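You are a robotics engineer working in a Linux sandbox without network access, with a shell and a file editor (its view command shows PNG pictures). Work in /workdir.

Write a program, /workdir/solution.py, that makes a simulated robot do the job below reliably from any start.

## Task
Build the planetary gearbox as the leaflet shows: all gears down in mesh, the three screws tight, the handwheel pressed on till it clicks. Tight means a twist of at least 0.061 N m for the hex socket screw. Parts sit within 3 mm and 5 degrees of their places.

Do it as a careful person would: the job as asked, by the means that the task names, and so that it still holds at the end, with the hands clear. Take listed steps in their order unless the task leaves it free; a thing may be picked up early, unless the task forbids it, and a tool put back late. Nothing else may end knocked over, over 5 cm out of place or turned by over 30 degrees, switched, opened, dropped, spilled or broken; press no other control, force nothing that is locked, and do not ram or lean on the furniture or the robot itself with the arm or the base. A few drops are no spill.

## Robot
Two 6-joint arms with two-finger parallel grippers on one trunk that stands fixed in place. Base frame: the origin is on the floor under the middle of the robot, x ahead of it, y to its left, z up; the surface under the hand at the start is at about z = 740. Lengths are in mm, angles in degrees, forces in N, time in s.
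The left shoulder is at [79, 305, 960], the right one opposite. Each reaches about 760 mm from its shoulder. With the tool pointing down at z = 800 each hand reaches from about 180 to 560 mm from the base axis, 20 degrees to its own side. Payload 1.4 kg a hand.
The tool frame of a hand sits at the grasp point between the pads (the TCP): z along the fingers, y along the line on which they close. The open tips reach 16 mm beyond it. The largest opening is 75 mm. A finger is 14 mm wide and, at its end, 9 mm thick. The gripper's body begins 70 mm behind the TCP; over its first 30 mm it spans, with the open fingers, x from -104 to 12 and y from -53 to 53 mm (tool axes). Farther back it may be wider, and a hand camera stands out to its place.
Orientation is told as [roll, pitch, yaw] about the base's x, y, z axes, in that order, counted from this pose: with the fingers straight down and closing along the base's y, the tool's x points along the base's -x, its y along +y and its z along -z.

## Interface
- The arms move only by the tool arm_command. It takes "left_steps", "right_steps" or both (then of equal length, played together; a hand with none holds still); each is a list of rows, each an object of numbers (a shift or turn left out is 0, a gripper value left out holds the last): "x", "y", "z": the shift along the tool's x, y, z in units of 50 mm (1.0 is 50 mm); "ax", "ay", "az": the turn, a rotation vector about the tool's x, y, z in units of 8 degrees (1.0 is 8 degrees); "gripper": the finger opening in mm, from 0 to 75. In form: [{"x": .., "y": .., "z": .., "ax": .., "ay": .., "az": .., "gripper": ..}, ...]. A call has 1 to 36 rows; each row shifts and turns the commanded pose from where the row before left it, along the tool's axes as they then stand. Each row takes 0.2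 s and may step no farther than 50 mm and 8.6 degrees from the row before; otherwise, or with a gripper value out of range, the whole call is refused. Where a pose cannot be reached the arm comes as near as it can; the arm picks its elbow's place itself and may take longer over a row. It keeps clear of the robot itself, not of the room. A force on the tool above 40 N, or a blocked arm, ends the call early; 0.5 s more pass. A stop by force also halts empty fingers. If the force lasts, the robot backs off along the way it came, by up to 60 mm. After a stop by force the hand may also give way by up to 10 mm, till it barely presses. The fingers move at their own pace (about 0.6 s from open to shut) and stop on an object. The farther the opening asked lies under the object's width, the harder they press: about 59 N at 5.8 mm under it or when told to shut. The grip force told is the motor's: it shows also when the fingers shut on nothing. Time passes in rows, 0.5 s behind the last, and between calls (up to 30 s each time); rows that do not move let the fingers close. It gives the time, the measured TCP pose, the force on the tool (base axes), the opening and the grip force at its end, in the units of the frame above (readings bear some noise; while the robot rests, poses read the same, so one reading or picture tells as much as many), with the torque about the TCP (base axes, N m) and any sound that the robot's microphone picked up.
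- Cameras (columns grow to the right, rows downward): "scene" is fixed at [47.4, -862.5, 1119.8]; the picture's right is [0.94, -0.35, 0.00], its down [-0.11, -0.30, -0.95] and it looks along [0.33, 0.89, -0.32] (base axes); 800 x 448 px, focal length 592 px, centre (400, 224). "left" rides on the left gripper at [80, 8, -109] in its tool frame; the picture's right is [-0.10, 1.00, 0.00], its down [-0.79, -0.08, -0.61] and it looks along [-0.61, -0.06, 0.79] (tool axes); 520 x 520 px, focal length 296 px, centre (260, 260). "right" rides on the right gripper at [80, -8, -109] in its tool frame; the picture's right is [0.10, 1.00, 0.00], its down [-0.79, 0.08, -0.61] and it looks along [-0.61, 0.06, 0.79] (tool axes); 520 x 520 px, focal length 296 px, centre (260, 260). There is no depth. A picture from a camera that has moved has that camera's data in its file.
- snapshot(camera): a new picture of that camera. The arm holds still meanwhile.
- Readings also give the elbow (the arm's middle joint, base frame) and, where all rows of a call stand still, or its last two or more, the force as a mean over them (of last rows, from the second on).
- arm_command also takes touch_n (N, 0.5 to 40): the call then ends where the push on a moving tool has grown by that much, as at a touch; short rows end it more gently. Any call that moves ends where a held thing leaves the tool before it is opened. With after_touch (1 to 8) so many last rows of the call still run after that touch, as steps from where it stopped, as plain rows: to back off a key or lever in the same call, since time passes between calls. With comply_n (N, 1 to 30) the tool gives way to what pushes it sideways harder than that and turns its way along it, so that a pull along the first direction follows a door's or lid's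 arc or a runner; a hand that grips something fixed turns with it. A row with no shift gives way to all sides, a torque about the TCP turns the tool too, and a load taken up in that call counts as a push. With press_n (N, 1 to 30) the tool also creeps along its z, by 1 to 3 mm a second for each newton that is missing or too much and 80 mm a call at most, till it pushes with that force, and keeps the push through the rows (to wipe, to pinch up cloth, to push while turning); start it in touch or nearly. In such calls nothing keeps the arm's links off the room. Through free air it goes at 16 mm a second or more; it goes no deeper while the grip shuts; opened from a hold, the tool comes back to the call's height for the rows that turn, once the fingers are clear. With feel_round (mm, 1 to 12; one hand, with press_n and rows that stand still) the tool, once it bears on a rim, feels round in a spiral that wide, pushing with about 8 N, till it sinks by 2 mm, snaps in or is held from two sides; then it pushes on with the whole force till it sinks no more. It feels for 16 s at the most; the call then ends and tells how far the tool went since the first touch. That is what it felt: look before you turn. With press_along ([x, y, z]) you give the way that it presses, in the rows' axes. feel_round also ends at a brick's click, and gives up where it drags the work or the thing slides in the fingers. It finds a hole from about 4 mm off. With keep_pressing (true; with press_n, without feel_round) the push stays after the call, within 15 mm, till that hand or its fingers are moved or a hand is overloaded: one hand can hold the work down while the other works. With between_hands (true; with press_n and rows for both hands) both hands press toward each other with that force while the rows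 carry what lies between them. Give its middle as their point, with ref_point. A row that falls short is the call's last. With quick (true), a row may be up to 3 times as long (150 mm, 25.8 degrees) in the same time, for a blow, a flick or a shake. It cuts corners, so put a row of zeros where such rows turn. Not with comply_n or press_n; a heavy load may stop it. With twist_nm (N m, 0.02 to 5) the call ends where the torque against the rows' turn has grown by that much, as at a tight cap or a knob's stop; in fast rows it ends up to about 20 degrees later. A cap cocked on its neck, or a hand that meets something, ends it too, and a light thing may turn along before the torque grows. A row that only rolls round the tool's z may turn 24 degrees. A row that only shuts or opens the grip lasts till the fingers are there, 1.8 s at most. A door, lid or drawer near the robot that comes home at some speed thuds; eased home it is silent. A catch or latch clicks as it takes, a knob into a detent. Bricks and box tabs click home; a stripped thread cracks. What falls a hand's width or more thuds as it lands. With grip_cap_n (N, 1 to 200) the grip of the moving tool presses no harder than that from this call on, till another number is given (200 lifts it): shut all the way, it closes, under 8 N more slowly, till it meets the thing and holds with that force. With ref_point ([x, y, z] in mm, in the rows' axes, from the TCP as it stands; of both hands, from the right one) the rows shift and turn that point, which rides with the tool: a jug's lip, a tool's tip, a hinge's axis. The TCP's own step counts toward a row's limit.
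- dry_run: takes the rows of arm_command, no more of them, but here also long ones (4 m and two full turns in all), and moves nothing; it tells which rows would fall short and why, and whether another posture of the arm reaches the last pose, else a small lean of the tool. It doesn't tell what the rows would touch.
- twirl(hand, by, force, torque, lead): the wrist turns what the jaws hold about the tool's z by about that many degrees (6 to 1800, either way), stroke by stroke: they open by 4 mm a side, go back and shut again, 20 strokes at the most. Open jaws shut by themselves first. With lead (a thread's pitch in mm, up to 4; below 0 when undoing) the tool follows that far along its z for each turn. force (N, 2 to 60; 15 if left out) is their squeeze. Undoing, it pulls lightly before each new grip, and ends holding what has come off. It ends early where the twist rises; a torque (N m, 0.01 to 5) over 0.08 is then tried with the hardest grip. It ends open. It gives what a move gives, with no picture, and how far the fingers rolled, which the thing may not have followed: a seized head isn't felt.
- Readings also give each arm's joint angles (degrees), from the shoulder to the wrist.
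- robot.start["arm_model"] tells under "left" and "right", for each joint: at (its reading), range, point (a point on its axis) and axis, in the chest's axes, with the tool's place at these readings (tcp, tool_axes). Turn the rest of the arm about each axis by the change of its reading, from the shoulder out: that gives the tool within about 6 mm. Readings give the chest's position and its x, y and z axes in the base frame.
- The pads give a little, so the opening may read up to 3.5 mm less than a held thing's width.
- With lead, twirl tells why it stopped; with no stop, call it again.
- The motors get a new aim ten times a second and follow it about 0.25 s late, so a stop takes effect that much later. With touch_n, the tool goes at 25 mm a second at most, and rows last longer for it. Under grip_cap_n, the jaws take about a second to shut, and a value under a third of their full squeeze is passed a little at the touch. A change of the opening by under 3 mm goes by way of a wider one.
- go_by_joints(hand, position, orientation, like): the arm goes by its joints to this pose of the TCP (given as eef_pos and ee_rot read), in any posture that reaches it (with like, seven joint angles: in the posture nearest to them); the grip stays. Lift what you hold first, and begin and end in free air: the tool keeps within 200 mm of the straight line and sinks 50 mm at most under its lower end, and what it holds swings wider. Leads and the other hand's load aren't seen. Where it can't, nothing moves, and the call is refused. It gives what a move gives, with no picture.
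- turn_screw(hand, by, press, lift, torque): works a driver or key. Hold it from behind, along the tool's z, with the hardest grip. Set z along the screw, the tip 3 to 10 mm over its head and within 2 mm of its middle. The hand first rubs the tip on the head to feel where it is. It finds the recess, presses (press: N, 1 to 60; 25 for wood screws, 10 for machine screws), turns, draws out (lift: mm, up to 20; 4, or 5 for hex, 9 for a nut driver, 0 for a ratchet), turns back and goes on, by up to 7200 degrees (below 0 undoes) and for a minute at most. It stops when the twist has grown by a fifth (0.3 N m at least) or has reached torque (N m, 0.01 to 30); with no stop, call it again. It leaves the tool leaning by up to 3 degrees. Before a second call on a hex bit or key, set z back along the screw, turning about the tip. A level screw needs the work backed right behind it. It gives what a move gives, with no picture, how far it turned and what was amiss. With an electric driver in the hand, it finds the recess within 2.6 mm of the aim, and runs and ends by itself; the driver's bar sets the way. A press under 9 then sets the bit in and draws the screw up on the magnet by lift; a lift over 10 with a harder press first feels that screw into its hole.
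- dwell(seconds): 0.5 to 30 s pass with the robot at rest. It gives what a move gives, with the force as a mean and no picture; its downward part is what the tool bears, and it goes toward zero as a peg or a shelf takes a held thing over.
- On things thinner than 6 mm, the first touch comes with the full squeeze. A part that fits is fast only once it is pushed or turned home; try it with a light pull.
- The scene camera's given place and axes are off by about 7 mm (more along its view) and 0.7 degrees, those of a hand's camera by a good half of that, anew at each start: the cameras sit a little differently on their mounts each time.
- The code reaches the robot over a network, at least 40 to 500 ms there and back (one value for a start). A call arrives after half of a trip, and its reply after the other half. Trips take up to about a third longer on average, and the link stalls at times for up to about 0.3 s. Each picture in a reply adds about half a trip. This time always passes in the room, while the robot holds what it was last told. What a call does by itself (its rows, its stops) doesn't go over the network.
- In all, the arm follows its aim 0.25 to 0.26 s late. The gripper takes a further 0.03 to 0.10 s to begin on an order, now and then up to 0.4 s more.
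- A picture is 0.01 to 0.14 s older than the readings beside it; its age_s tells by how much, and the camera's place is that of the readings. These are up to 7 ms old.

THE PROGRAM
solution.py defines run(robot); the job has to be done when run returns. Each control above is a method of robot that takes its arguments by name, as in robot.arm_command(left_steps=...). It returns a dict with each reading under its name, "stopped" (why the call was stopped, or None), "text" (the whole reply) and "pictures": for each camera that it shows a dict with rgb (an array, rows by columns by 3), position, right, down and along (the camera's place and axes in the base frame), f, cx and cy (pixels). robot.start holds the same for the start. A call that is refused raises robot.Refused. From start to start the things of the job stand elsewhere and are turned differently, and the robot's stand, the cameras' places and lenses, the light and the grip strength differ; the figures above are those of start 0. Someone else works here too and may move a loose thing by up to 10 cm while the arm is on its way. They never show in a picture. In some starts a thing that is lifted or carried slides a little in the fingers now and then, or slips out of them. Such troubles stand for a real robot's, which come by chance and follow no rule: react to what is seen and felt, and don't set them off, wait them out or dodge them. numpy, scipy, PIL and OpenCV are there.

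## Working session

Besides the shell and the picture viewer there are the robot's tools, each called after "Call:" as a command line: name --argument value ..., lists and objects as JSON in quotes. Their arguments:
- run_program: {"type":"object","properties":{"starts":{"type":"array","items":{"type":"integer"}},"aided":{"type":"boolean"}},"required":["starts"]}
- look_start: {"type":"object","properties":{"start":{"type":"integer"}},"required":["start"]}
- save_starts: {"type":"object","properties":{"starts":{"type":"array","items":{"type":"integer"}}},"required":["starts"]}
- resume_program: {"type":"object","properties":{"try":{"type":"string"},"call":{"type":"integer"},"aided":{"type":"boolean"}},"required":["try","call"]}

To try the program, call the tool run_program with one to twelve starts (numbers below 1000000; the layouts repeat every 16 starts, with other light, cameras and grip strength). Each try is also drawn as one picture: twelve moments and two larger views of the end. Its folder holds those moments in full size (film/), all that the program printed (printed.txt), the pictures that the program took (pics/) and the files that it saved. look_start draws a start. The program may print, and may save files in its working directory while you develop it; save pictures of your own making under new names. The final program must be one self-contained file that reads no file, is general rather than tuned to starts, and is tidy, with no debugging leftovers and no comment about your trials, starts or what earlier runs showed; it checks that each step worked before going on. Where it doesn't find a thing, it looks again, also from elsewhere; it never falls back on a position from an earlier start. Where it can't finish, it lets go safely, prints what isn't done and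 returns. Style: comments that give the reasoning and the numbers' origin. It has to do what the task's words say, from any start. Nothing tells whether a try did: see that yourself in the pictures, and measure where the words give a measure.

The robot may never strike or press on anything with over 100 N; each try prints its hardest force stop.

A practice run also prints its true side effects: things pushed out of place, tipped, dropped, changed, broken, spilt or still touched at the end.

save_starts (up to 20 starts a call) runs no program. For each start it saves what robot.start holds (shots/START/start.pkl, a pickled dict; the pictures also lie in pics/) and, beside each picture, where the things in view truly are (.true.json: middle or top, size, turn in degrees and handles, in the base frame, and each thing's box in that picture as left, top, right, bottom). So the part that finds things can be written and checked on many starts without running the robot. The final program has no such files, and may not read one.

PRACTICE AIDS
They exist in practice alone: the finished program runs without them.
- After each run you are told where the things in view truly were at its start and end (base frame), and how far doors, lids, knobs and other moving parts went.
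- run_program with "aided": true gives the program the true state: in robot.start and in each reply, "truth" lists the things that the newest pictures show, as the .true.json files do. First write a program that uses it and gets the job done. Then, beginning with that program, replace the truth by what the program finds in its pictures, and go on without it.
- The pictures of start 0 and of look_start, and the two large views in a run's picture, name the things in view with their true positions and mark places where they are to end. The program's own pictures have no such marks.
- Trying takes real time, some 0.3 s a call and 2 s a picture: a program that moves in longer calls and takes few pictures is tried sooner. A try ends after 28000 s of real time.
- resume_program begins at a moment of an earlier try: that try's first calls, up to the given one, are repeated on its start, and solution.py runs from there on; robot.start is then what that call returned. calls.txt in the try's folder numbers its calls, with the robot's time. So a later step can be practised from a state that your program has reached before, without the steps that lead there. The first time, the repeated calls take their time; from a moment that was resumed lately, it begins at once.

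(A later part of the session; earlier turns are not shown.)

```bash
cd /workdir && cat src/50_room.py src/55_grasp.py src/60_job.py
```

```text
# ---------------------------------------------------------------- free room

def along_line(corners, spacing):
    """Points on a chain of straight lines, at most spacing apart."""
    corners = np.array(corners, float)
    return np.vstack([np.linspace(a, b, 2 + int(np.linalg.norm(b - a) / spacing)) for a, b in zip(corners, corners[1:])])


@lru_cache(maxsize=64)
def gripper_points(*openings):
    """Points on the gripper's underside in the tool frame (from the description and from pictures)."""
    points = []
    for opening, sign in product(openings, (1, -1)):
        for tip, knee, root in ((0, 0, 0), (7, 10, 25)):
            edge = [(7, root, -53), (7, knee, -18), (6, tip, TIP), (-6, tip, TIP), (-21, tip, -1), (-62, knee, -38),
                    (-100, knee, -66)]
            points.append((along_line(edge, 5) + [0, opening / 2, 0]) * [1, sign, 1])
    for z in (-68, -100):
        points.append(along_line([(12, -50, z), (12, 50, z), (-104, 50, z), (-104, -50, z), (12, -50, z)], 10))
    points.append(along_line([(-45, -50, -68), (-45, 50, -68)], 10))
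    points.append(circle(90, -150, 36) - [TCP_FROM_WRIST[0], 0, 0])                 # the wrist's motor
    for y in (-18, 0, 18):                                                          # the camera on its bar
        points.append(along_line([(10, y / 2, -117), (64, y, -117), (80, y, -106), (96, y, -122)], 8))
    return np.vstack(points)


class Room:
    """What stands on the bench, as upright blocks with rounded corners, and the leaflets behind them."""

    def __init__(self, backdrop, base, board):
        self.backdrop, self.board = backdrop, board
        self.blocks = np.zeros((0, 8))
        self.add_base(base)
        self.add_board(board)

    def add(self, pose, top, radius=0.0, at=(0, 0), half=(0, 0), hollow=-1e3):
        """A block in the frame of a pose: a box of these half sizes, grown by radius, with a round hollow."""
        block = [*pose.at([*at, top]), np.radians(pose.yaw), *half, radius, hollow]
        self.blocks = np.vstack([self.blocks, block])

    def add_part(self, kind, pose):
        if kind is KEEPER:
            for angle in POST_ANGLES:
                self.add(pose @ Pose([0, 0, 0], rz(angle)), kind.height, 8, (23, 0), (23, 0))
        elif kind is RING:
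            self.add(pose, kind.height, kind.radius, hollow=46)
        elif kind is SUN:
            self.add(pose, 14, kind.radius)
            self.add(pose, kind.height, 5)
        else:
            self.add(pose, kind.height, kind.radius)

    def add_base(self, base):
        self.add(base, DISC_TOP, DISC_RADIUS)
        self.add(base, POST_TOP, 3)
        for angle in POST_ANGLES:
            self.add(base, POST_TOP, 4, polar(POST_CIRCLE, angle)[:2])

    def add_board(self, board):
        self.add(board, BOARD_TOP, 0, (-9, 71.5), (48, 104.5))
        self.add(board, HOLDER_TOP, 10.5)
        self.add(board, HANDLE_TOP, 0, half=(36, 10))
        for peg in PEGS:
            self.add(board, PEG_SHOULDER, 6, peg)
            self.add(board, PEG_TOP, 3.5, peg)

    def gaps(self, points, floor=0.0):
        """Distance from each point to the nearest thing that is higher than floor; below 0 inside it."""
        blocks = self.blocks[self.blocks[:, 2] > floor + 0.5]
        x, y, top, yaw, half_x, half_y, radius, hollow = blocks.T
        dx, dy = points[:, :1] - x, points[:, 1:2] - y
        u = np.abs(dx * np.cos(yaw) + dy * np.sin(yaw)) - half_x
        v = np.abs(dy * np.cos(yaw) - dx * np.sin(yaw)) - half_y
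        beside = np.hypot(np.maximum(u, 0), np.maximum(v, 0)) + np.minimum(np.maximum(u, v), 0) - radius
        beside, above = np.maximum(beside, hollow - np.hypot(dx, dy)), points[:, 2:] - top
        gaps = np.hypot(np.maximum(beside, 0), np.maximum(above, 0)) + np.minimum(np.maximum(beside, above), 0)
        # The leaflets lean back by about 32 degrees from the upright.
        before = np.interp(points[:, 1], *self.backdrop) - points[:, 0]
        return np.minimum(gaps.min(1), 0.85 * before + 0.53 * (points[:, 2] - TABLE))

    def hides(self, eye, thing):
        """Whether the key or its holder stands between a camera and a thing."""
        x, y, z = self.board.inverse().at(np.linspace(thing.at([0, 0, 7]), eye, 60)).T
        handle = (np.abs(x) < 42) & (np.abs(y) < 16) & (z > HANDLE_BOTTOM - 6) & (z < HANDLE_TOP + 6)
        return bool(np.any(handle | (np.hypot(x, y) < 14) & (z < HOLDER_TOP + 3)))

    def clearance(self, tool, openings, floor=0.0):
        """How free a gripper is at this pose. Its upper parts are less well known and must keep farther off."""
        points = gripper_points(*openings)
        return float(np.min(self.gaps(tool.at(points), floor) - 5 * ramp(points[:, 2], -20, -60)))


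class Bench:
    """A map of where the views show bare wood, and where the white leaflets begin behind the parts."""
    STEP, MIDDLE, HALF = 5.0, Pose([600, 0, TABLE]), 700

    def __init__(self, views):
        def laid_flat(view, mask):
            return view.from_above(mask.astype(np.float32) * view.free, self.MIDDLE, self.HALF, self.STEP)
        seen = sum(laid_flat(view, view.free) for view in views)
        self.wood = sum(laid_flat(view, view.tinted(wood)) for view in views) / np.maximum(seen, 1)
        paper = sum(laid_flat(view, view.tinted(white) > 0.9 * wood_level(view)) for view in views)
        ticks = np.arange(len(seen)) * self.STEP - self.HALF
        sheets = (paper > self.wood * seen) & (ticks + self.MIDDLE.p[0] > 400)
        sheets = cv2.morphologyEx(sheets.astype(np.uint8), cv2.MORPH_CLOSE, np.ones((7, 7)))
        sheets = cv2.morphologyEx(sheets, cv2.MORPH_OPEN, np.ones((15, 7)))         # wider than any part
        front = np.argmax(sheets, 1)
        # A leaflet stands on the bench; pale floor beyond the bench's end has no wood before it.
        standing = sheets.any(1) & (self.wood[np.arange(len(front)), front - 8] > 0.5)
        standing = cv2.blur(standing[:, None].astype(np.float32), (1, 21))[:, 0] > 0.45
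        front = np.where(standing & sheets.any(1), ticks[front] + self.MIDDLE.p[0], 1200.0)
        self.backdrop = ticks, cv2.erode(front[:, None], np.ones((5, 1)))[:, 0] - self.STEP

    def bare(self, points):
        return np.nan_to_num(sample(self.wood, (points[..., :2] - self.MIDDLE.p[:2] + self.HALF) / self.STEP))

# ---------------------------------------------------------------- grasps

class Grip:
    """How a kind of part is held: where on the part, how wide it is there, and how high the fingertips end."""

    def __init__(self, width, tips, gap, at=0.0, ways=(0.0,), straddle=None):
        self.width, self.tips, self.at, self.ways = width, tips, at, ways
        self.opening = straddle or width + 2 * gap      # wide enough for the tips to reach the ground beside it


# at is the distance from the part's middle along its x; ways are the tool's yaws in the part's frame.
GRIPS = {
    BEARING: Grip(22, 0.5, 5),
    SUN: Grip(9.6, 16.5, 7, straddle=42),       # by the shaft: the teeth must stay free
    PLANET: Grip(39, 1.5, 6),                   # the pads close on two teeth each
    RING: Grip(10.5, 2, 7, 51.7, (90, -90)),    # by its wall; it is wider than the gripper
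    KEEPER: Grip(16, 0.7, 6, 23),               # across an arm, with the hub toward the camera
    SCREW: Grip(8.5, 10.3, 7),                  # by the head
    HANDWHEEL: Grip(33, 1.5, 7),
}
LEANS = (0, 7, -7, 14, -14, -21, 21, 28, 35, 42, 48)
HOVER = 45.0


def holding(kind, yaw, lean):
    """The tool's pose in a part's frame."""
    grip = GRIPS[kind]
    # A leaning finger ends in a corner 5 mm off its middle, and should meet the part 3 mm above that.
    height = grip.tips + TIP * np.cos(np.radians(lean)) + 5 * abs(np.sin(np.radians(lean)))
    back = (height - grip.tips - 3) * np.tan(np.radians(lean))
    return Pose(polar(-back, yaw, height) + [grip.at, 0, 0], tool_axes(yaw, lean))


def alike(kind, pose):
    """All the poses in which a part looks the same."""
    return [pose @ Pose([0, 0, 0], rz(angle)) for angle in np.arange(0, 360, kind.period or 10)]


def nearest_alike(kind, pose, yaw):
    return pose @ Pose([0, 0, 0], rz(yaw - pose.yaw + wrap(pose.yaw - yaw, kind.period or 1e-3)))


def within_reach(hand, pose):
    """High poses reach less far, so they are drawn in toward the shoulder."""
    for _ in range(25):
        if leeway(hand.joints(pose)) > 1:
            break
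        pose = pose.moved(polar(-8, hand.outward(pose.p)))
    return pose


def vantage(hand, target, swing, ahead, height, lean):
    """A pose from which the camera looks at a target; as near to the wanted one as the arm gets, or None."""
    yaw = hand.outward(target) + swing
    place = target + polar(ahead, yaw, height)
    for _ in range(40):
        pose = Pose(place, tool_axes(yaw, lean))
        if hand.spare(pose) > 5:
            return pose
        if leeway(hand.joints(pose)) > 5:
            place = place + [10, 0, 0]          # too near the robot's stand
        else:
            place = place - polar(10, hand.outward(place))
            lean = min(lean + 1.5, 25)
            yaw = heading(target - place + polar(110, yaw))
    return None


def cheapest(options, cost_of):
    """The lowest total cost and its option. Options come as (known part of the cost, option)."""
    best = np.inf, None
    for known, option in sorted(options, key=lambda pair: pair[0]):
        if known >= best[0] - 0.05:
            break
        cost = known + cost_of(option)
        if cost < best[0]:
            best = cost, option
    return best


def twist(hand, tool):
    """What it costs to have the wrist turned away from its middle."""
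    return 0.4 * (wrap(tool.yaw + 180 - hand.outward(tool.p)) / 90) ** 2


def effort(hand, room, tool, openings, floor):
    """How awkward a tool pose and the way down to it are; infinite where they are not possible."""
    spare = hand.spare(tool)
    if spare > 2:
        spare = min(spare, hand.spare(tool.moved(UP * (HOVER + 10))))
    if spare <= 2:
        return np.inf
    clear = room.clearance(tool, openings, floor)
    if clear < -1:
        return np.inf
    return 3 * ramp(spare, 14, 2) ** 2 + 6 * ramp(clear, 6, -1) ** 2


def best_pick(hand, room, thing, lean, way):
    """The least effort to take a thing with this lean, and the thing's pose that goes with it."""
    hold, grip = holding(thing.kind, way, lean), GRIPS[thing.kind]

    def cost_of(pose):
        tool = pose @ hold
        cost = effort(hand, room, tool.moved(-UP * grip.tips), (grip.width, grip.opening), pose.p[2])
        if cost < np.inf:
            cost += sum(0.7 * room.hides((tool @ hand.mount).p + UP * rise, pose) for rise in (0, HOVER))
        return cost
    return cheapest([(twist(hand, pose @ hold), pose) for pose in alike(thing.kind, thing.pose)], cost_of)


def viewpoint(hand, room, thing, tool, opening):
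    """The pose nearest to this one from which the camera sees a thing past the key."""
    for swing, rise in sorted(product(range(-120, 121, 20), (0, 30, 60)), key=lambda step: abs(step[0]) + step[1]):
        pose = Pose(thing.p + UP * rise, rz(swing)) @ Pose(-thing.p) @ tool
        if not room.hides((pose @ hand.mount).p, thing) and (
                swing == rise == 0 or hand.spare(pose) > 3 and room.clearance(pose, (opening,)) > 12):
            return pose
    return tool


def best_place(hand, room, kind, seats, hold, floor=0.0):
    """The least effort to set a held part on one of these seats, and that seat as the part should lie."""
    openings = GRIPS[kind].width, GRIPS[kind].width + 7
    return cheapest([(twist(hand, pose @ hold), pose) for seat in seats for pose in alike(kind, seat)],
                    lambda pose: effort(hand, room, pose @ hold, openings, floor))


def clear_way(hand, room, goal, opening, load=None):
    """Poses that lead the hand to a goal, as low as the things on the bench allow; load: points in the tool frame."""
    start = hand.pose
    points = gripper_points(opening)[::3]
    points = points if load is None else np.vstack([points, load])
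    ways = []
    for z in range(int(min(start.p[2], goal.p[2])), 975, 15):
        way = [within_reach(hand, Pose([*pose.p[:2], max(z, pose.p[2])], pose.R)) for pose in (start, goal)]
        if min(leeway(hand.joints(pose)) for pose in way) < -2:
            continue
        aims = hand.rows_to(hand.joints(way[0]), hand.joints(way[1]), 20)
        # On its way the tool sags by up to 12 mm and cuts the corners.
        clear = min(room.gaps(hand.true_pose(q).at(points) - UP * 12).min() for q in aims)
        if clear > 12:
            return way
        ways.append((clear, way))
    if not ways or max(clear for clear, _ in ways) < 0:
        raise Trouble("there is no clear way")
    return max(ways, key=lambda way: way[0])[1]

# ---------------------------------------------------------------- the bench

class Thing:
    """A part and where it is: on the bench, or once it is built in, in the base's frame."""

    def __init__(self, kind, pose):
        self.kind, self.pose = kind, pose
        self.askew = False          # it does not lie flat, so it cannot be built in as it is taken
        self.turned = 0.0           # degrees that a screw has been driven in
        self.tight = False


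# Wide pictures are taken from these places of the right hand (x, y, yaw); the left hand's are mirrored.
LOOKOUTS = ((250, -130, 25), (390, -90, 25), (440, -250, 0), (400, -400, -15), (250, -380, -10))
OTHER_LOOKOUTS = ((280, -230, 0), (310, -70, 50), (430, -150, -30), (470, -300, 45), (410, -430, 35), (300, -450, 15))


class Survey:
    """Calibrates the arms, and keeps track of where everything is."""

    def __init__(self, robot):
        self.robot = robot
        self.hands = [Hand(robot, "right"), Hand(robot, "left")]
        self.start_views = {hand: View(hand, robot.start["pictures"][hand.name]) for hand in self.hands}
        self.views = []                 # the wide pictures in which parts are looked for
        self.base = self.board = self.bench = self.area = None
        self.loose, self.built = [], []

    def placed(self, kind):
        return [thing for thing in self.built if thing.kind is kind]

    def room(self, without=None):
        room = Room(self.bench.backdrop, self.base, self.board)
        for thing in self.loose:
            if thing is not without:
                room.add_part(thing.kind, thing.pose)
        for thing in self.built:
            if thing is not without:
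                room.add_part(thing.kind, self.base @ thing.pose)
        return room

    @staticmethod
    def parking(hand):
        return Pose([270, -380 * hand.side, 950], tool_axes(0))

    def park(self, hand):
        here = hand.pose
        if here.p[2] < 900:
            hand.go(within_reach(hand, Pose([*here.p[:2], 925], here.R)))
        hand.go(self.parking(hand), step=45, rest=0)

    def first_look(self, hand):
        """Wide pictures from the bench's near edge, where nothing tall stands; they also show the fingers."""
        views = [self.start_views[hand]]
        for x, y, yaw in ((265, 380, -10), (265, 260, 0), (275, 140, 15)):
            hand.go(Pose([x, -y * hand.side, 935], tool_axes(yaw * hand.side)), step=45, rest=2)
            views.append(hand.look())
        hand.fingers = views[0], finger_edges(views)
        calibrate([hand], Pose([0, 0, TABLE]))
        self.views += views
        return views

    def wide_look(self, hand, lookouts, height=945):
        """Pictures of the bench from above, with shut fingers, which hide less."""
        views = []
        for x, y, yaw in lookouts:
            pose = within_reach(hand, Pose([x, y * hand.side, height], tool_axes(yaw * hand.side, 3)))
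            hand.go(pose, step=45, grip=0, rest=2)
            views.append(hand.look())
        self.views += views
        return views

    def sight_base(self, view, near=None):
        """Add a view of the bare base to its hand's calibration, if it shows well."""
        view.update()
        place, score = spot_base(view, near, 260 if near is None else 120)
        base = fit_base(view, Pose(place), doubt=10, tilt_doubt=3, find_yaw=True) if score > 0.45 else None
        if base is None or base.posts_seen < 2 or base.rim_points < 45:
            return False
        view.hand.sightings.append((view.q, view.camera.inverse() @ base))
        self.base = calibrate([hand for hand in self.hands if hand.sightings], self.base or
                              Pose([*base.p[:2], TABLE], rz(base.yaw)))
        return True

    def study_base(self, hand):
        """Look at the base from several sides and heights, which tells the arm's joint offsets apart."""
        for swing, ahead, height, lean in ((0, 20, 170, 0), (-50, 40, 130, 0), (-85, 30, 90, 0), (0, 45, 90, 0),
                                           (50, 40, 130, 0), (85, 30, 90, 0), (0, -20, 150, 20)):
            pose = vantage(hand, self.base.p, swing, ahead, height, lean)
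            if pose is not None:
                hand.go(pose, grip=75, rest=2)
                self.views.append(hand.look())
                self.sight_base(self.views[-1], self.base.p)
                note("base", hand.name, swing, pose.p, len(hand.sightings), hand.offsets, self.base.p, self.base.yaw)

    def survey(self):
        """The readings are off by degrees, so both arms are first calibrated against the base and the parts."""
        self.park(self.hands[1])
        for hand in self.hands:
            any(self.sight_base(view) for view in self.first_look(hand)[::-1])
            if self.base is None and hand is self.hands[-1]:
                any(self.sight_base(view) for view in self.wide_look(hand, OTHER_LOOKOUTS))
            self.park(hand)
        if self.base is None:
            any(self.sight_base(view) for view in self.wide_look(self.hands[0], OTHER_LOOKOUTS))
        if self.base is None:
            raise Trouble("the base was not found")
        for hand in self.hands:
            self.study_base(hand)
            self.wide_look(hand, LOOKOUTS)
            self.park(hand)
        for view in self.views:
            view.update()
        keep("survey", dict(state=freeze(self), views=[frozen_view(v) for v in self.views]))
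        self.refine()
        self.bench = Bench(self.views)
        self.take_stock()
        self.area = cv2.convexHull(np.float32([thing.pose.p[:2] for thing in self.loose] + [self.base.p[:2]]))

    def refine(self):
        """Parts that show from several places carry the calibration over to the rest of the bench."""
        marks = []
        for kind in (SUN, PLANET, RING, KEEPER, SCREW, HANDWHEEL):
            for best in self.seen(kind, TABLE, 30)[:kind.count]:
                marks.append([(pose.view, pose.at([0, 0, kind.middle])) for pose in best.group if pose.share > 0.8])
        self.base = calibrate(self.hands, self.base, [mark for mark in marks if len(mark) > 1])
        for view in self.views:
            view.update()

    def seen(self, kind, z, within):
        return agree([pose for view in self.views for pose in sightings(view, kind, z)], within)

    def take_stock(self):
        """Find the board and the loose parts in the wide pictures."""
        bearings = self.seen(BEARING, TABLE + BOARD_TOP, 12)
        self.board = self.find_board(bearings[:3]) or self.board
        if self.board is None:
            raise Trouble("the board with the key was not found")
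        self.loose = []
        for kind in sorted(PARTS, key=lambda kind: -kind.radius):
            found = [Thing(kind, pose) for pose in self.seen(kind, TABLE, 10 + kind.radius / 4)
                     if self.plausible(kind, pose)]
            if kind is BEARING:
                found += [Thing(kind, pose) for pose in bearings if self.on_board(pose.p)]
            found.sort(key=lambda thing: -thing.pose.weight)
            self.loose += found[:kind.count - len(self.placed(kind))]
        [note("stock", thing.kind.name, thing.pose.p, thing.pose.weight, len(thing.pose.group)) for thing in self.loose]

    def on_board(self, place):
        x, y, _ = self.board.inverse().at(place)
        return BOARD_SIDES[0] < x < BOARD_SIDES[1] and BOARD_SIDES[2] < y < BOARD_SIDES[3]

    def plausible(self, kind, pose):
        """Pegs, holes and posts look like screws, but no part lies inside another thing."""
        return self.room().gaps(pose.at([[0, 0, 1.0]]))[0] > 0 and (kind.radius > 12 or len(pose.group) > 1)

    def find_board(self, bearings):
        """The board's pose, from the key's red handle and then from the board's own dark edges and pegs."""
        handles = self.seen(HANDLE, TABLE + HANDLE_BOTTOM, 25)
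        if not handles or not (bearings or self.board):
            return None
        handle = handles[0]
        toward = self.board.at([0, 100, 0]) if self.board else np.median([pose.p for pose in bearings], 0)
        guess = Pose([*handle.p[:2], TABLE], rz(handle.yaw + (0 if handle.inverse().at(toward)[1] > 0 else 180)))
        corners = guess.at(np.column_stack([box(*BOARD_SIDES), np.zeros(4)]))
        views = [view for view in self.views if view.shows(corners).sum() > 2]
        fits = []
        for view in sorted(views, key=lambda view: flat(view.camera.p - guess.p))[:4]:
            image, mask = view.tinted(dark), view.free_of([HANDLE.hull(handle)]).astype(np.float32)
            pose = BOARD.match(view, image, mask, guess, 20, 2.0, np.arange(-8, 8.1, 2))
            fits.append(BOARD.match(view, image, mask, pose, 3, 1.0, [-1, 0, 1]))
        fits = [pose for pose in fits if pose.score > 0.4]
        note("board", guess.p, guess.yaw, [(f.p, f.yaw, f.score) for f in fits])
        if not fits:
            return self.board or guess
        return Pose(np.median([pose.p for pose in fits], 0),
                    guess.R @ rz(np.median([wrap(pose.yaw - guess.yaw) for pose in fits])))

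    def see_base(self, view, doubt=4.0, guess=None):
        """Correct the base's pose from a view; False if it is not there."""
        hidden, keepers, near = view.hand.load(view.tool), self.placed(KEEPER), guess or self.base
        covers = [thing.kind.hull(near @ thing.pose, 1.5) for thing in self.placed(RING) + keepers]
        base = fit_base(view, near, hidden + covers, doubt, posts=not keepers, find_yaw=guess is not None)
        note(" base", None if base is None else (base.p - self.base.p, wrap(base.yaw - self.base.yaw), base.R[:2, 2] * 57.3, base.rim_points, base.posts_seen))
        if base is None or abs(base.p[2] - TABLE) > 8:
            return False
        yaw = base.yaw
        for keeper in keepers:          # it hides the posts, and tells the base's turn in their stead
            pose = KEEPER.fit(view, base @ keeper.pose, 2, hidden, any_yaw=False)
            if pose.score < 0.6 or abs(wrap(pose.yaw - base.yaw, 120)) > 3:
                pose = KEEPER.fit(view, base @ keeper.pose, 2, hidden)
            note(" keeper", (base.inverse() @ pose).p, wrap(pose.yaw - base.yaw, 120), pose.score, pose.share)
            if pose.score < 0.45:
                return False
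            yaw = pose.yaw
        # The base looks the same every 120 degrees; it is taken to have turned the least.
        self.base = base @ Pose([0, 0, 0], rz(self.base.yaw + wrap(yaw - self.base.yaw, 120) - base.yaw))
        return True

    def find_base(self, views):
        """Look for the base in these views, also where it may have been pushed to."""
        spots = [(*spot_base(view, self.base.p, 130, laden=True), view) for view in views]
        for place, score, view in sorted(spots, key=lambda spot: -spot[1])[:4]:
            note(" spot", place - self.base.p, score)
            if score > 0.35 and self.see_base(view, 12, Pose(place, self.base.R)):
                return True
        return False

    def look_again(self, closer):
        """Forget where the loose things were, and find them anew."""
        self.views = []
        for hand in self.hands:
            self.wide_look(hand, LOOKOUTS)
            self.wide_look(hand, OTHER_LOOKOUTS, 945 - 25 * min(closer, 1))
            self.park(hand)
        keep(f"look{int(self.hands[1].reply['time_s'])}", dict(state=freeze(self), views=[frozen_view(v) for v in self.views], built=[(t.kind.name, t.pose.p, t.pose.R) for t in self.built]))
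        self.find_base(self.views)
        self.take_stock()
```

```bash
cd /workdir && cat src/65_work.py; cat dev/dbg.py dev/r7.py dev/build.sh dev/off.py
```

```text
# ---------------------------------------------------------------- the job
# Heights of a part's underside in the base's frame: at rest, where it has to find its seat's mouth,
# and where it first meets anything. They were read from the arm when parts touched there.
HEIGHTS = {
    BEARING: (10.7, 28.0, 28.0),        # on a collar; the post
    SUN: (10.7, 21.0, 21.0),            # on a collar; the pin
    PLANET: (10.9, 17.7, 28.0),         # on its bearing; that bearing's rim; the post
    RING: (10.0, 22.0, 25.0),           # on the disc; the planets' teeth
    KEEPER: (26.5, 28.0, 48.7),         # the posts sink 1.5 mm into it; the sun's shaft
    SCREW: (28.5, 34.5, 34.5),          # on the mouth of a post's thread; the keeper
    HANDWHEEL: (39.0, 48.7, 48.7),      # clicked home; the sun's shaft
}
KEEPER_TOP = HEIGHTS[KEEPER][0] + KEEPER.height
# Where a part is aimed from try to try (mm along the camera's view and across it).
SEARCH = [(0, 0), (0, 0), (-0.7, 0), (0.7, 0), (0, 0.7), (0, -0.7), (-1.4, 0), (1.4, 0)]
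PUSH = 4.0                      # N; enough to seat a part, and to keep the loose base from sliding
TOOTH_SEARCH = (0, 0, 0.2, -0.2, 0.4, -0.4, 0.1, -0.1, 0)       # shares of a pitch, after teeth stood on teeth
# An M5 screw goes 0.8 mm a turn, and its head of 5 mm starts 4 mm above the keeper: five turns.
PITCH, HEAD_HEIGHT, HEAD_GAP = 0.8, 5.0, 4.0
HEAD_GRIP = 2.0                 # the tips end this far under the felt top, which lies 0.6 mm too low
SCREW_OPENING, SCREW_SQUEEZE = 20.0, 3.0        # openings round the head; the second gives 30 to 50 N
TIGHT = 0.09                    # N m beyond the wrist's friction: the task's 0.061 with room for the reading's noise


class Job(Survey):
    mesh = 0.0                  # the turn, in the base's frame, at which a planet meshes

    # ------------------------------------------------------------ moving parts

    def travel(self, hand, goal, opening=None):
        """Bring a hand to a pose over the bench, with the other one out of its way."""
        for other in self.hands:
            if other is not hand and flat(other.pose.p - self.parking(other).p) > 40:
                self.park(other)
        hand.trail = TRAIL_DOWN
        load = None if hand.thing is None else hand.thing.kind.hull(hand.hold.inverse())
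        way = clear_way(hand, self.room(hand.thing), goal, round(max(hand.opening, opening or 0)), load)
        hand.go(way[0], step=20)
        hand.go(way[1], step=35, grip=opening)
        hand.go(goal, step=20)

    def refind(self, hand, thing, reach, any_yaw=False):
        """Take a picture and correct a loose thing's pose, unless the key is in the way."""
        if self.room().hides((hand.pose @ hand.mount).p, thing.pose):
            return
        view = hand.look()
        key = self.board.at([[x, y, HANDLE_BOTTOM + z] for x in (-39, 39) for y in (-13, 13) for z in (-3, 30)])
        pose = thing.kind.fit(view, thing.pose, reach, [key], any_yaw)
        note(" refind", thing.kind.name, pose.p - thing.pose.p, wrap(pose.yaw - thing.pose.yaw), pose.score, pose.share)
        snap(view, "find", thing.kind, pose)
        if pose.score < 0.55 or pose.share < 0.4:
            raise Trouble(f"the {thing.kind.name} is not where it was")
        thing.pose = nearest_alike(thing.kind, pose, thing.pose.yaw)
        if thing.kind is BEARING and self.on_board(thing.pose.p):
            self.see_pegs(view, thing, [key, BEARING.hull(thing.pose, 1)])

    def see_pegs(self, view, thing, hidden):
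        """A bearing on the board may lie flat, sit on a peg or lean on a peg's shoulder."""
        board = BOARD.match(view, view.tinted(dark), view.free_of(hidden).astype(np.float32), self.board, 5, 1.0, [-1, 0, 1])
        if board.score > 0.45:
            self.board = board
        pegs = self.board.at([[*peg, 0] for peg in PEGS])
        top = view.locate(view.project(thing.pose.at([0, 0, BEARING.height])), TABLE + PEG_SHOULDER + BEARING.height)
        if thing.pose.p[2] < TABLE + BOARD_TOP + 3 and min(map(flat, top - pegs)) < 6:
            thing.pose = Pose(top - UP * BEARING.height, thing.pose.R)
        # Lying flat, its middle is at least 17 mm from a peg's.
        thing.askew = 6 < min(map(flat, thing.pose.p - pegs)) < 16.5
        note(" pegs", min(map(flat, thing.pose.p - pegs)), thing.askew, board.score)

    def pick(self, hand, thing, hold):
        kind, grip = thing.kind, GRIPS[thing.kind]
        over = (thing.pose @ hold).moved(UP * HOVER)
        lookout = viewpoint(hand, self.room(), thing.pose, over, grip.opening)
        self.travel(hand, lookout, grip.opening)
        self.refind(hand, thing, 15, any_yaw=True)
        if np.linalg.norm(lookout.p - over.p) + abs(wrap(lookout.yaw - over.yaw)) > 1:
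            self.travel(hand, (thing.pose @ hold).moved(UP * HOVER))
        above = thing.pose.p[2] - TABLE - BOARD_TOP * self.on_board(thing.pose.p)
        for _ in range(3):
            # The open tips touch the ground beside the part: that tells its height better than any picture.
            touch = (thing.pose @ hold).moved(-UP * (above + grip.tips))
            hand.descend(touch, beyond=7, height=HOVER - 5)
            error = hand.pose.p[2] - touch.p[2]
            note(" touch", hand.pose.p - touch.p, turn_vector(hand.pose.R @ touch.R.T), hand.force)
            if abs(error) < 5:
                thing.pose = thing.pose.moved(UP * error)
            self.refind(hand, thing, 6)
            if abs(error) < 5:
                break
        else:
            raise Trouble("something lies beside the " + kind.name)
        for _ in range(3):
            off = hold.R.T @ ((thing.pose.inverse() @ hand.pose).p - hold.p)
            note(" at grasp", off)
            if abs(off[0]) < 2 and abs(off[1]) < min(grip.width / 6, 2.5) and abs(off[2]) < 2.2 + grip.tips * (grip.tips < 2):
                break
            hand.descend(thing.pose @ hold, height=30)
        if hand.touching:
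            hand.ease()
        hand.set_grip(0)
        note(" shut", hand.opening, hand.reply[hand.name + "_finger_force"], ((thing.pose @ hold).inverse() @ hand.pose).p)
        hand.thing, hand.hold = thing, thing.pose.inverse() @ hand.pose
        self.draw_clear(hand)
        hand.rise(35)
        self.see_held(hand.look(), 6)

    def draw_clear(self, hand):
        """A standing screw topples at a touch, so a part beside one is drawn away before it is lifted."""
        thing = hand.thing
        rim = thing.pose.at([[*point, 1.0] for layer in thing.kind.layers for point in along_line(layer[2][0], 4)])
        if all(min(map(flat, rim - other.pose.p)) > 10 for other in self.loose if other.kind is SCREW and other is not thing):
            return
        room = self.room(thing)
        shift = max(circle(8, 0, 16), key=lambda shift: room.gaps(rim + shift).min())
        note(" draw clear", shift, room.gaps(rim).min(), room.gaps(rim + shift).min())
        hand.follow([hand.pose.moved(shift * share) for share in np.linspace(0.2, 1, 5)], 0)

    def see_held(self, view, reach):
        """Correct the held part's place in the fingers."""
        hand = view.hand
        kind, before = hand.thing.kind, view.tool @ hand.hold.inverse()
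        pose = kind.fit(view, before, reach, any_yaw=False)
        snap(view, "held", kind, pose)
        note(" held", (view.tool.inverse() @ pose).p, view.tool.R.T @ (pose.p - before.p), wrap(pose.yaw - before.yaw), pose.score, pose.share, hand.opening)
        if not hand.holds():
            raise Trouble(f"the {kind.name} is not in the fingers")
        if pose.score > 0.55:
            hand.hold = pose.inverse() @ view.tool

    def let_go(self, hand):
        hand.ease()
        hand.set_grip(GRIPS[hand.thing.kind].width + 7)
        hand.thing = hand.hold = None
        hand.rise(50)

    def put_down(self, hand, taker=None):
        """Set the held part on a free place of the bench; taker is the grasp that is to take it from there."""
        thing = hand.thing
        spot = self.free_spot(thing, hand, taker)
        self.travel(hand, (spot @ hand.hold).moved(UP * 35))
        self.see_held(hand.look(), 3)
        hand.descend(spot @ hand.hold, beyond=7)
        note(" put down", spot.p, hand.part.p - spot.p, hand.force)
        thing.pose, thing.askew = Pose([*hand.part.p[:2], TABLE], rz(hand.part.yaw)), False
        self.let_go(hand)

    # ------------------------------------------------------------ planning

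    def seats(self, kind):
        """Where a part of this kind may go next, in the base's frame; gears are turned so that they mesh."""
        # The ring turns 18/48 as far as a planet; a planet's tooth on its post's line meets a gap of the ring.
        axes = rz({PLANET: self.mesh, RING: self.mesh * 18 / 48}.get(kind, 0))
        rest = HEIGHTS[kind][0]
        places = [UP * rest] if kind.count == 1 else [polar(POST_CIRCLE, angle, rest) for angle in POST_ANGLES]
        return [Pose(place, axes) for place in places
                if all(flat(thing.pose.p - place) > 10 for thing in self.placed(kind))]

    def best_seat(self, hand, room, kind, hold):
        seats = [self.base @ seat for seat in self.seats(kind)]
        return best_place(hand, room, kind, seats, hold, self.base.p[2] + HEIGHTS[kind][0])

    def free_spot(self, thing, giver, taker):
        """A bare place among the parts where one hand can set a thing down and a given grasp take it again."""
        kind, room = thing.kind, self.room(thing)
        hand, lean, way = taker or (giver, 0, GRIPS[kind].ways[0])
        grid = np.array([[x, y, TABLE] for x in range(220, 560, 15) for y in range(-450, 450, 15)])
        gaps = room.gaps(grid + UP) - kind.radius
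        bare = self.bench.bare(grid[:, None] + np.vstack([circle(kind.radius + 8, 0, 12), [[0, 0, 0]]])).mean(1)
        inside = np.array([cv2.pointPolygonTest(self.area, (float(x), float(y)), True) for x, y, _ in grid])
        reaches = [np.linalg.norm((grid - shoulder(arm.side))[:, :2], axis=1) for arm in (giver, hand)]
        rough = (4 * ramp(gaps, 45, 5) ** 2 + 3 * (1 - bare) + 3 * ramp(inside, 0, -40) + ramp(grid[:, 0], 280, 220)
                 + 2 * ramp(reaches[0], 380, 520) + 3 * ramp(reaches[1], 380, 500)
                 + np.linalg.norm(grid - self.base.p, axis=1) / 400)
        rough[(gaps < 5) | (inside < -40) | (bare < 0.4)] = np.inf
        options = []
        while rough.min() < np.inf and len(options) < 150:
            best = int(np.argmin(rough))
            options += [(rough[best], Pose(grid[best], rz(yaw))) for yaw in np.arange(0, kind.period or 1, 30)]
            rough[np.linalg.norm(grid - grid[best], axis=1) < 40] = np.inf

        def cost_of(spot):
            cost = best_place(giver, room, kind, [spot], giver.hold)[0]
            return cost if cost == np.inf else cost + best_pick(hand, room, Thing(kind, spot), lean, way)[0]
        spot = cheapest(options, cost_of)[1]
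        if spot is None:
            raise Trouble(f"there is no room to set the {kind.name} down")
        return best_place(giver, room, kind, [spot], giver.hold)[1]

    def fetch(self, thing):
        """Take a loose part so that it can be built in; tells the hand.

        Where no grasp suits both its place and its seat, it is first set down where one does.
        """
        kind, room = thing.kind, self.room(thing)
        grasps = list(product(self.hands, LEANS, GRIPS[kind].ways))
        fitting = [((grasp[1] / 10) ** 2, grasp) for grasp in grasps if abs(grasp[1]) <= 21]

        @lru_cache(maxsize=None)
        def placing(hand, lean, way):
            return self.best_seat(hand, room, kind, holding(kind, way, lean))[0]

        @lru_cache(maxsize=None)
        def picking(hand, lean, way):
            return best_pick(hand, room, thing, lean, way)
        onto, taker = cheapest(fitting, lambda grasp: placing(*grasp))
        if taker is None:
            raise Trouble(f"no hand reaches the seat of the {kind.name}")
        for relays in range(4):
            picking.cache_clear()
            direct, grasp = cheapest(fitting, lambda grasp: picking(*grasp)[0] + placing(*grasp))
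            detour = onto + 3 * (1 + relays)
            if direct > detour:
                lift, giver = cheapest([((grasp[1] / 25) ** 2, grasp) for grasp in grasps], lambda grasp: picking(*grasp)[0])
                if giver is None:
                    raise Trouble(f"no hand can take the {kind.name}")
                detour += lift
            hand, lean, way = grasp = grasp if direct <= detour else giver
            note("==", kind.name, thing.pose.p, "direct" if direct <= detour else "relay", hand.name, lean, picking(*grasp)[0], onto, direct, detour, "t", hand.reply["time_s"])
            thing.pose = picking(*grasp)[1]
            self.pick(hand, thing, holding(kind, way, lean))
            if direct <= detour and not thing.askew:
                return hand
            self.put_down(hand, taker)
        raise Trouble(f"the {kind.name} could not be brought to its seat")

    # ------------------------------------------------------------ building

    def sighted(self, view, thing, reach):
        """A built part's pose as this view shows it, in the base's frame."""
        pose = self.base @ thing.pose
        hidden = view.hand.load(view.tool)
        for other in self.built:
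            place = self.base @ other.pose
            if other is not thing and other.kind is not BEARING and thing.kind in (SUN, PLANET) and (
                    other.kind is RING or flat(place.p - view.camera.p) < flat(pose.p - view.camera.p)):
                hidden = hidden + other.kind.solids(place)
        seen = thing.kind.fit(view, pose, reach, hidden)
        local = self.base.inverse() @ seen
        local.score, local.share = seen.score, seen.share
        snap(view, "after", thing.kind, seen) if reach > 3 else 0
        note(" built" if reach > 3 else "   gear", thing.kind.name, rz(self.base.yaw - view.tool.yaw - 180) @ (local.p - thing.pose.p), wrap(local.yaw - thing.pose.yaw, thing.kind.period or 1), seen.score, seen.share)
        return local

    def see_gears(self, view):
        """Note how the teeth stand. The gears turn together, so each one that shows tells it for all."""
        total = 0.02 * polar(1, self.mesh * 18)         # a tooth's pitch counts as a full turn here
        for gear in [] if self.placed(RING) else self.placed(SUN) + self.placed(PLANET):
            seen = self.sighted(view, gear, 1.5)
            # A planet turns 12/18 as far as the sun, the other way; a tooth of the sun meets its gap.
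            mesh = seen.yaw if gear.kind is PLANET else 10 - seen.yaw * 12 / 18
            total = total + polar(seen.share ** 3 * (seen.score > 0.75), mesh * 18)
            note("     mesh", wrap(mesh, 20))
        self.mesh = heading(total) / 18

    def approach(self, hand):
        """Carry the held part over its seat, which is told in the base's frame."""
        kind = hand.thing.kind
< truncated lines 260-304 >
...l(entry).moved(aside + dither), beyond=5, height=30 + first - entry)
            note(" @ in", where(self, hand, seat), hand.force, "aside", rz(-hand.pose.yaw - 180) @ aside, along, across)
            if entry == first and 0.8 < part().p[2] - first < 5:
                # Nothing stands that high: the part hangs lower than was thought, along the camera's line of sight.
                sight = hand.part.p - (hand.pose @ hand.mount).p
                hand.hold = hand.part.moved(sight * (first + 0.3 - part().p[2]) / sight[2]).inverse() @ hand.pose
            for _ in range(2):
                height = part().p[2]
                hand.press(max(height - rest, 0) if height < entry - 3 else 1, PUSH)
                note(" @ on", where(self, hand, seat), hand.force)
                if not rest + 1.5 < part().p[2] < min(entry - 3, height - 1):
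                    break
            if part().p[2] > rest + 2 and (kind in (PLANET, RING) or part().p[2] < entry - 2):
                # Teeth that stand on teeth, and a part that sticks in its fit, come free when it is rocked.
                swing = 120 / max(kind.radius, 20)
                hand.swivel(hand.part.p, swing * np.array([0.5, 1, 0.5, 0, -0.5, -1, -0.5, 0]), PUSH)
                hand.press(max(part().p[2] - rest, 0) if part().p[2] < entry - 2 else 1, PUSH)
                note(" @ rocked", where(self, hand, seat), hand.force)
            if kind is HANDWHEEL and part().p[2] < entry - 3 and not hand.heard:
                hand.press(2, 2.5 * PUSH)
            if hand.heard if kind is HANDWHEEL else part().p[2] < down:
                return Pose(seat.p, rz(part().yaw) if kind is not KEEPER else seat.R)
            check(kind is not SCREW)        # the dark hole would pass for the screw's tip
            note(" @ down", where(self, hand, seat), hand.force)
            clashes += kind in (PLANET, RING) and part().p[2] > 21
            miss = self.base.R @ (part().p - seat.p) * [1, 1, 0] - dither
            aside = aside - 0.5 * miss * min(1.0, 2.0 / max(flat(miss), 0.1))
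        raise Trouble(f"the {kind.name} did not go down")

    def add(self, kind):
        things = [thing for thing in self.loose if thing.kind is kind]
        if not things:
            raise Trouble(f"a {kind.name} was not found")
        thing = min(things, key=lambda thing: flat(thing.pose.p - self.base.p))
        hand = self.fetch(thing)
        thing.pose = self.insert(hand)
        self.loose.remove(thing)
        self.built.append(thing)
        self.let_go(hand)
        view = hand.look()
        self.see_base(view)
        self.see_gears(view)
        self.sighted(view, thing, 6)

    # ------------------------------------------------------------ the screws

    def strokes(self, screw):
        """The hand, lean and yaws (clockwise) of the longest stroke round a screw."""
        room, place = self.room(screw), self.base.at([*screw.pose.p[:2], KEEPER_TOP - 8])
        options = []
        for hand, lean in product(self.hands, (0, 7, 14)):
            yaws = hand.outward(place) + np.arange(105, -106, -7.0)
            tools = [Pose(place) @ holding(SCREW, yaw, lean) for yaw in yaws]
            free = [min(hand.spare(tool), hand.spare(tool.moved(UP * 35))) > 5
                    and room.clearance(tool, (8, SCREW_OPENING), self.base.p[2] + KEEPER_TOP + 1) > 2 for tool in tools]
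            for good, run in groupby(zip(yaws, free), lambda pair: pair[1]):
                run = [yaw for yaw, _ in run]
                if good and len(run) > 6:
                    options.append((len(run) - lean - flat(place - shoulder(hand.side)) / 100, hand, lean, run))
        if not options:
            raise Trouble("no hand can turn a screw")
        return max(options, key=lambda option: option[0])[1:]

    def come_to_head(self, hand, screw, hold, z, beyond=0.0):
        """Bring the fingertips to height z over a screw; tells how far off they are, by a new picture."""
        def goal():
            return Pose([*self.base.at(screw.pose.p + UP * 10)[:2], z - GRIPS[SCREW].tips]) @ hold
        hand.descend(goal(), beyond, height=26)
        view = hand.look()
        snap(view, "head", SCREW, self.base @ Pose([*screw.pose.p[:2], KEEPER_TOP - 10]))
        if not self.see_base(view, 5) and not self.find_base([view]):
            raise Trouble("the base is not where it was")
        note("  regrip" if not beyond else "  felt", rz(-hand.pose.yaw - 180) @ (hand.pose.p - goal().p), z + hand.pose.p[2] - goal().p[2] - self.base.p[2] - KEEPER_TOP, self.base.yaw, hand.force, "t", hand.reply["time_s"])
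        return hand.pose.p - goal().p

    def feel_head(self, hand, screw, hold, z):
        """The height of a screw's top, felt with shut fingers near height z; pictures tell it less well."""
        hand.rise(z + TIP + 12 - hand.pose.p[2])
        hand.set_grip(0)
        for _ in range(4):
            off = self.come_to_head(hand, screw, hold, z, beyond=6)
            z += off[2] if flat(off) < 2.5 else 0
            if flat(off) < 2.5 and off[2] > -2.5:
                hand.rise(12)
                hand.set_grip(SCREW_OPENING)
                return z
        raise Trouble("a screw's head was not felt")

    def take_head(self, hand, screw, hold, z, lowest):
        """Shut the fingers on a screw's head, with their tips at about height z."""
        for _ in range(8):
            off = self.come_to_head(hand, screw, hold, z)
            if flat(off) < 1.8 and lowest - z < off[2] < 0.7:
                hand.set_grip(SCREW_SQUEEZE)
                if hand.opening > 5:
                    return
                hand.set_grip(SCREW_OPENING)
        raise Trouble("the fingers did not get hold of a screw's head")

    def tighten(self, screw):
        """Drive a screw in with the fingers, stroke by stroke, until its head is down and it resists three times.

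        The robot's own twirl lets these soft arms wander off the head, so each stroke starts from a
        fresh, checked grip. The pads slip at about twice the twist asked for, which spares the thread.
        """
        hand, lean, yaws = self.strokes(screw)
        hold, resisted = holding(SCREW, yaws[0], lean), 0
        note("== tighten", hand.name, lean, len(yaws) * 7, "t", hand.reply["time_s"])
        self.travel(hand, Pose(self.base.at([*screw.pose.p[:2], KEEPER_TOP + 25])) @ hold, 0)
        gap = max(HEAD_GAP - screw.turned * PITCH / 360, 0)
        top = self.feel_head(hand, screw, hold, self.base.p[2] + KEEPER_TOP + HEAD_HEIGHT + gap)
        home = top - gap
        for _ in range(60):
            # The tips must stay off the keeper, or the screw would pull them onto it and seem tight.
            self.take_head(hand, screw, hold, top - HEAD_GRIP - min(top - home, 1) / 2, home - HEAD_GRIP - 1)
            free = (top - home) * 360 / PITCH - 60          # degrees that it should still turn easily
            fast = free > 60 and not resisted
            angles = np.arange(0, min(yaws[0] - yaws[-1], free if fast else 105) + 1, 7 if fast else 3)[1:]
            centre, before = self.base.at(screw.pose.p), hand.pose.yaw
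            hand.swivel(centre, [0], PUSH)
            stopped = hand.swivel(centre, -angles, PUSH, twist_nm=TIGHT * (2 if fast else 1))["stopped"]
            angle = (before - hand.pose.yaw + 20) % 360 - 20
            note("   stroke", screw.turned, angle, angles[-1], "STOP" if stopped else "", hand.twist, hand.opening, hand.reply[hand.name + "_finger_force"])
            screw.turned += angle
            top = max(top - angle * PITCH / 360, home)
            resisted = resisted + 1 if stopped and hand.opening > 5 else 0
            hand.ease()
            hand.set_grip(SCREW_OPENING)
            if resisted > 2:
                top, resisted = self.feel_head(hand, screw, hold, top), 0
                note("  head", top - home)
                if top < home + 1 and screw.turned > HEAD_GAP * 360 / PITCH:
                    screw.tight = True
                    hand.rise(30)
                    return
                top = max(top, home)
        raise Trouble("a screw did not get tight")

    # ------------------------------------------------------------ the whole

    def make_safe(self):
        """Set down what is held, and take both hands away."""
        for hand in self.hands:
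            if hand.thing is not None and hand.holds():
                hand.rise(45)
                self.put_down(hand)
            elif hand.pose.p[2] < 830:
                hand.set_grip(hand.opening + 8)
                hand.rise(45)
            hand.thing = hand.hold = None
        for hand in self.hands:
            self.park(hand)

    def persist(self, step, *arguments):
        """Do a step; when it fails, start it over from a new look at the bench."""
        for failures in range(4):
            try:
                return step(*arguments)
            except Trouble as trouble:
                print(f"Looking again, as {trouble}.")
                note("!! trouble", trouble)
                self.make_safe()
                self.look_again(failures)
        step(*arguments)

    def build(self):
        self.survey()
        for kind in PARTS:
            while len(self.placed(kind)) < kind.count:
                self.persist(self.add, kind)
            for screw in self.placed(SCREW):
                if not screw.tight:
                    self.persist(self.tighten, screw)
        self.make_safe()

# ---- development only
import pickle, time
np.set_printoptions(suppress=True, linewidth=200, precision=2)
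_log = open("log.txt", "a")
def note(*a):
    def f(x):
        return f"{x:.2f}" if isinstance(x, (float, np.floating)) else " ".join(map(f, x)) if isinstance(x, (tuple, list)) else "[" + " ".join(f"{v:.1f}" for v in x.ravel()) + "]" if isinstance(x, np.ndarray) else str(x)
    print(*map(f, a), file=_log, flush=True)
def keep(name, obj):
    pickle.dump(obj, open(name + ".pkl", "wb"))
def freeze(job):
    """Picklable state of a job."""
    return dict(base=(job.base.p, job.base.R), hands=[dict(name=h.name, offsets=h.offsets, mount=(h.mount.p, h.mount.R),
        fingers=h.fingers and h.fingers[1], sightings=[(q, s.p, s.R) for q, s in h.sightings]) for h in job.hands])
def frozen_view(v):
    return dict(hand=v.hand.name, rgb=v.rgb.astype(np.uint8), q=v.q, opening=v.opening, focal=v.focal, centre=v.centre)

_snaps = []
def snap(view, tag, kind=None, pose=None):
    d = frozen_view(view); d.update(offsets=view.hand.offsets, mount=(view.hand.mount.p, view.hand.mount.R), tag=tag,
        kind=kind and kind.name, pose=pose and (pose.p, pose.R))
    _snaps.append(0)
    note("   #", len(_snaps) - 1, tag)
    with open("snaps.pkl" if __name__ != "sol" else "/dev/null", "ab") as f:
        pickle.dump(d, f)
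def thaw_job(robot, path):
    S = pickle.load(open(path, "rb"))
    job = Job(robot)
    for h, d in zip(job.hands, S["state"]["hands"]):
        h.offsets, h.mount = d["offsets"], Pose(*d["mount"])
    job.base, job.board = Pose(*S["state"]["base"]), Pose(*S["board"])
    job.bench = Bench.__new__(Bench); job.bench.__dict__.update(S["bench"])
    K = {k.name: k for k in PARTS}
    job.loose = [Thing(K[n], Pose(p, R)) for n, p, R in S["loose"]]
    job.built = [Thing(K[n], Pose(p, R)) for n, p, R in S.get("built", [])]
    return job
def freeze_job(job, name):
    keep(name, dict(state=freeze(job), loose=[(t.kind.name, t.pose.p, t.pose.R) for t in job.loose], built=[(t.kind.name, t.pose.p, t.pose.R) for t in job.built],
        board=(job.board.p, job.board.R), bench=job.bench.__dict__))

def torques(h):
    q = h.q; P = forward(q, h.side); Q = forward(q + 0.01 * np.eye(6), h.side)
    J = np.column_stack([(Q.p - P.p) / 1000 / np.radians(0.01), [turn_vector(R @ P.R.T) / 0.01 for R in Q.R]])
    return J @ np.concatenate([h.force, h.reply[h.name + "_moment"]])
class Counted:
    def __init__(s, robot, n): s.r, s.n = robot, n
    def __getattr__(s, k):
        f = getattr(s.r, k)
        if k in ("start", "Refused"): return f
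        def g(**a):
            s.n += 1
            return f(**a)
        return g

def where(job, hand, seat):
    p = job.base.inverse() @ hand.part
    return np.array([*(rz(job.base.yaw - hand.pose.yaw - 180) @ (p.p - seat.p))[:2], p.p[2], wrap(p.yaw - seat.yaw), *p.R[:2, 2] * 57.3])
def run(robot):
    import traceback
    cv2.setNumThreads(1)
    job = Job(robot)
    try:
        job.build()
    except Exception:
        note(traceback.format_exc()); print("failed", len(job.built))
#!/bin/bash
# build.sh [extra files...]  -> solution.py ; dev/sol.py is the importable library
cd /workdir; cat src/*.py > dev/sol.py; cat src/*.py "$@" > solution.py; python3 -m pyflakes solution.py 2>/dev/null; python3 -c "import ast;ast.parse(open('solution.py').read())"
cat dev/dbg.py | sed 's/open("log.txt", "a")/__import__("sys").stdout/' >> dev/sol.py
from sol import *
import glob,sys
class FR:
    def __init__(s,r): s.start=r
R0=pickle.load(open('/workdir/shots/0/start.pkl','rb'))
def thaw(state):
    H={}
    for d in state['hands']:
        h=Hand(FR(R0),d['name']);h.offsets=d['offsets'];h.mount=Pose(*d['mount']);H[h.name]=h;h.sightings=[(q,Pose(p,R)) for q,p,R in d["sightings"]];h._f=d["fingers"]
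    return H
def mkview(H,d):
    v=View.__new__(View);v.hand=H[d['hand']];v.rgb=d['rgb'].astype(np.float32);v.q=d['q'];v.opening=d['opening'];v.focal=d['focal'];v.centre=d['centre'];v.size=np.array([520,520]);v.tints={};v.sighted={}
    if 'offsets' in d: v.hand.offsets=d['offsets'];v.hand.mount=Pose(*d['mount'])
    v.update();return v
def load(path):
    S,H,V=_load(path)
    for h in H.values(): h.fingers=[v for v in V if v.hand is h][0],h._f
    return S,H,V
def _load(path):
    S=pickle.load(open(path,'rb'));H=thaw(S['state']);return S,H,[mkview(H,d) for d in S['views']]
def u8(im): return np.ascontiguousarray(np.clip(im,0,255).astype(np.uint8)[...,::-1])
def show(ims,cols,size=None,out='/workdir/view/a.png'):
    ims=[cv2.resize(i,(size,size),interpolation=cv2.INTER_CUBIC if size>i.shape[0] else cv2.INTER_AREA) if size else i for i in ims]
    ims=[np.dstack([i]*3) if i.ndim==2 else i for i in ims]
    while len(ims)%cols: ims.append(0*ims[0])
    cv2.imwrite(out,np.vstack([np.hstack(ims[i:i+cols]) for i in range(0,len(ims),cols)]))
def top(im): return np.ascontiguousarray(im.transpose(1,0,2)[::-1,::-1] if im.ndim==3 else im.T[::-1,::-1])
import json
def truth(s):
    T={}
    for f in glob.glob(f'/workdir/shots/{s%16}/pics/*.true.json'):
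        d=json.load(open(f));d=d if isinstance(d,list) else d['things']
        for t in d: T[tuple(t['centre'])]=t
    return list(T.values())
def mkjob(path):
    S,H,V=load(path);j=Job(FR(R0));j.hands=[H['right'],H['left']];j.views=V;j.base=Pose(*S['state']['base']);return j

def stocked(run):
    j=mkjob(f'/workdir/runs/{run}/survey.pkl');j.refine();j.bench=Bench(j.views);j.take_stock()
    j.area=cv2.convexHull(np.float32([t.pose.p[:2] for t in j.loose]+[j.base.p[:2]]));return j
```

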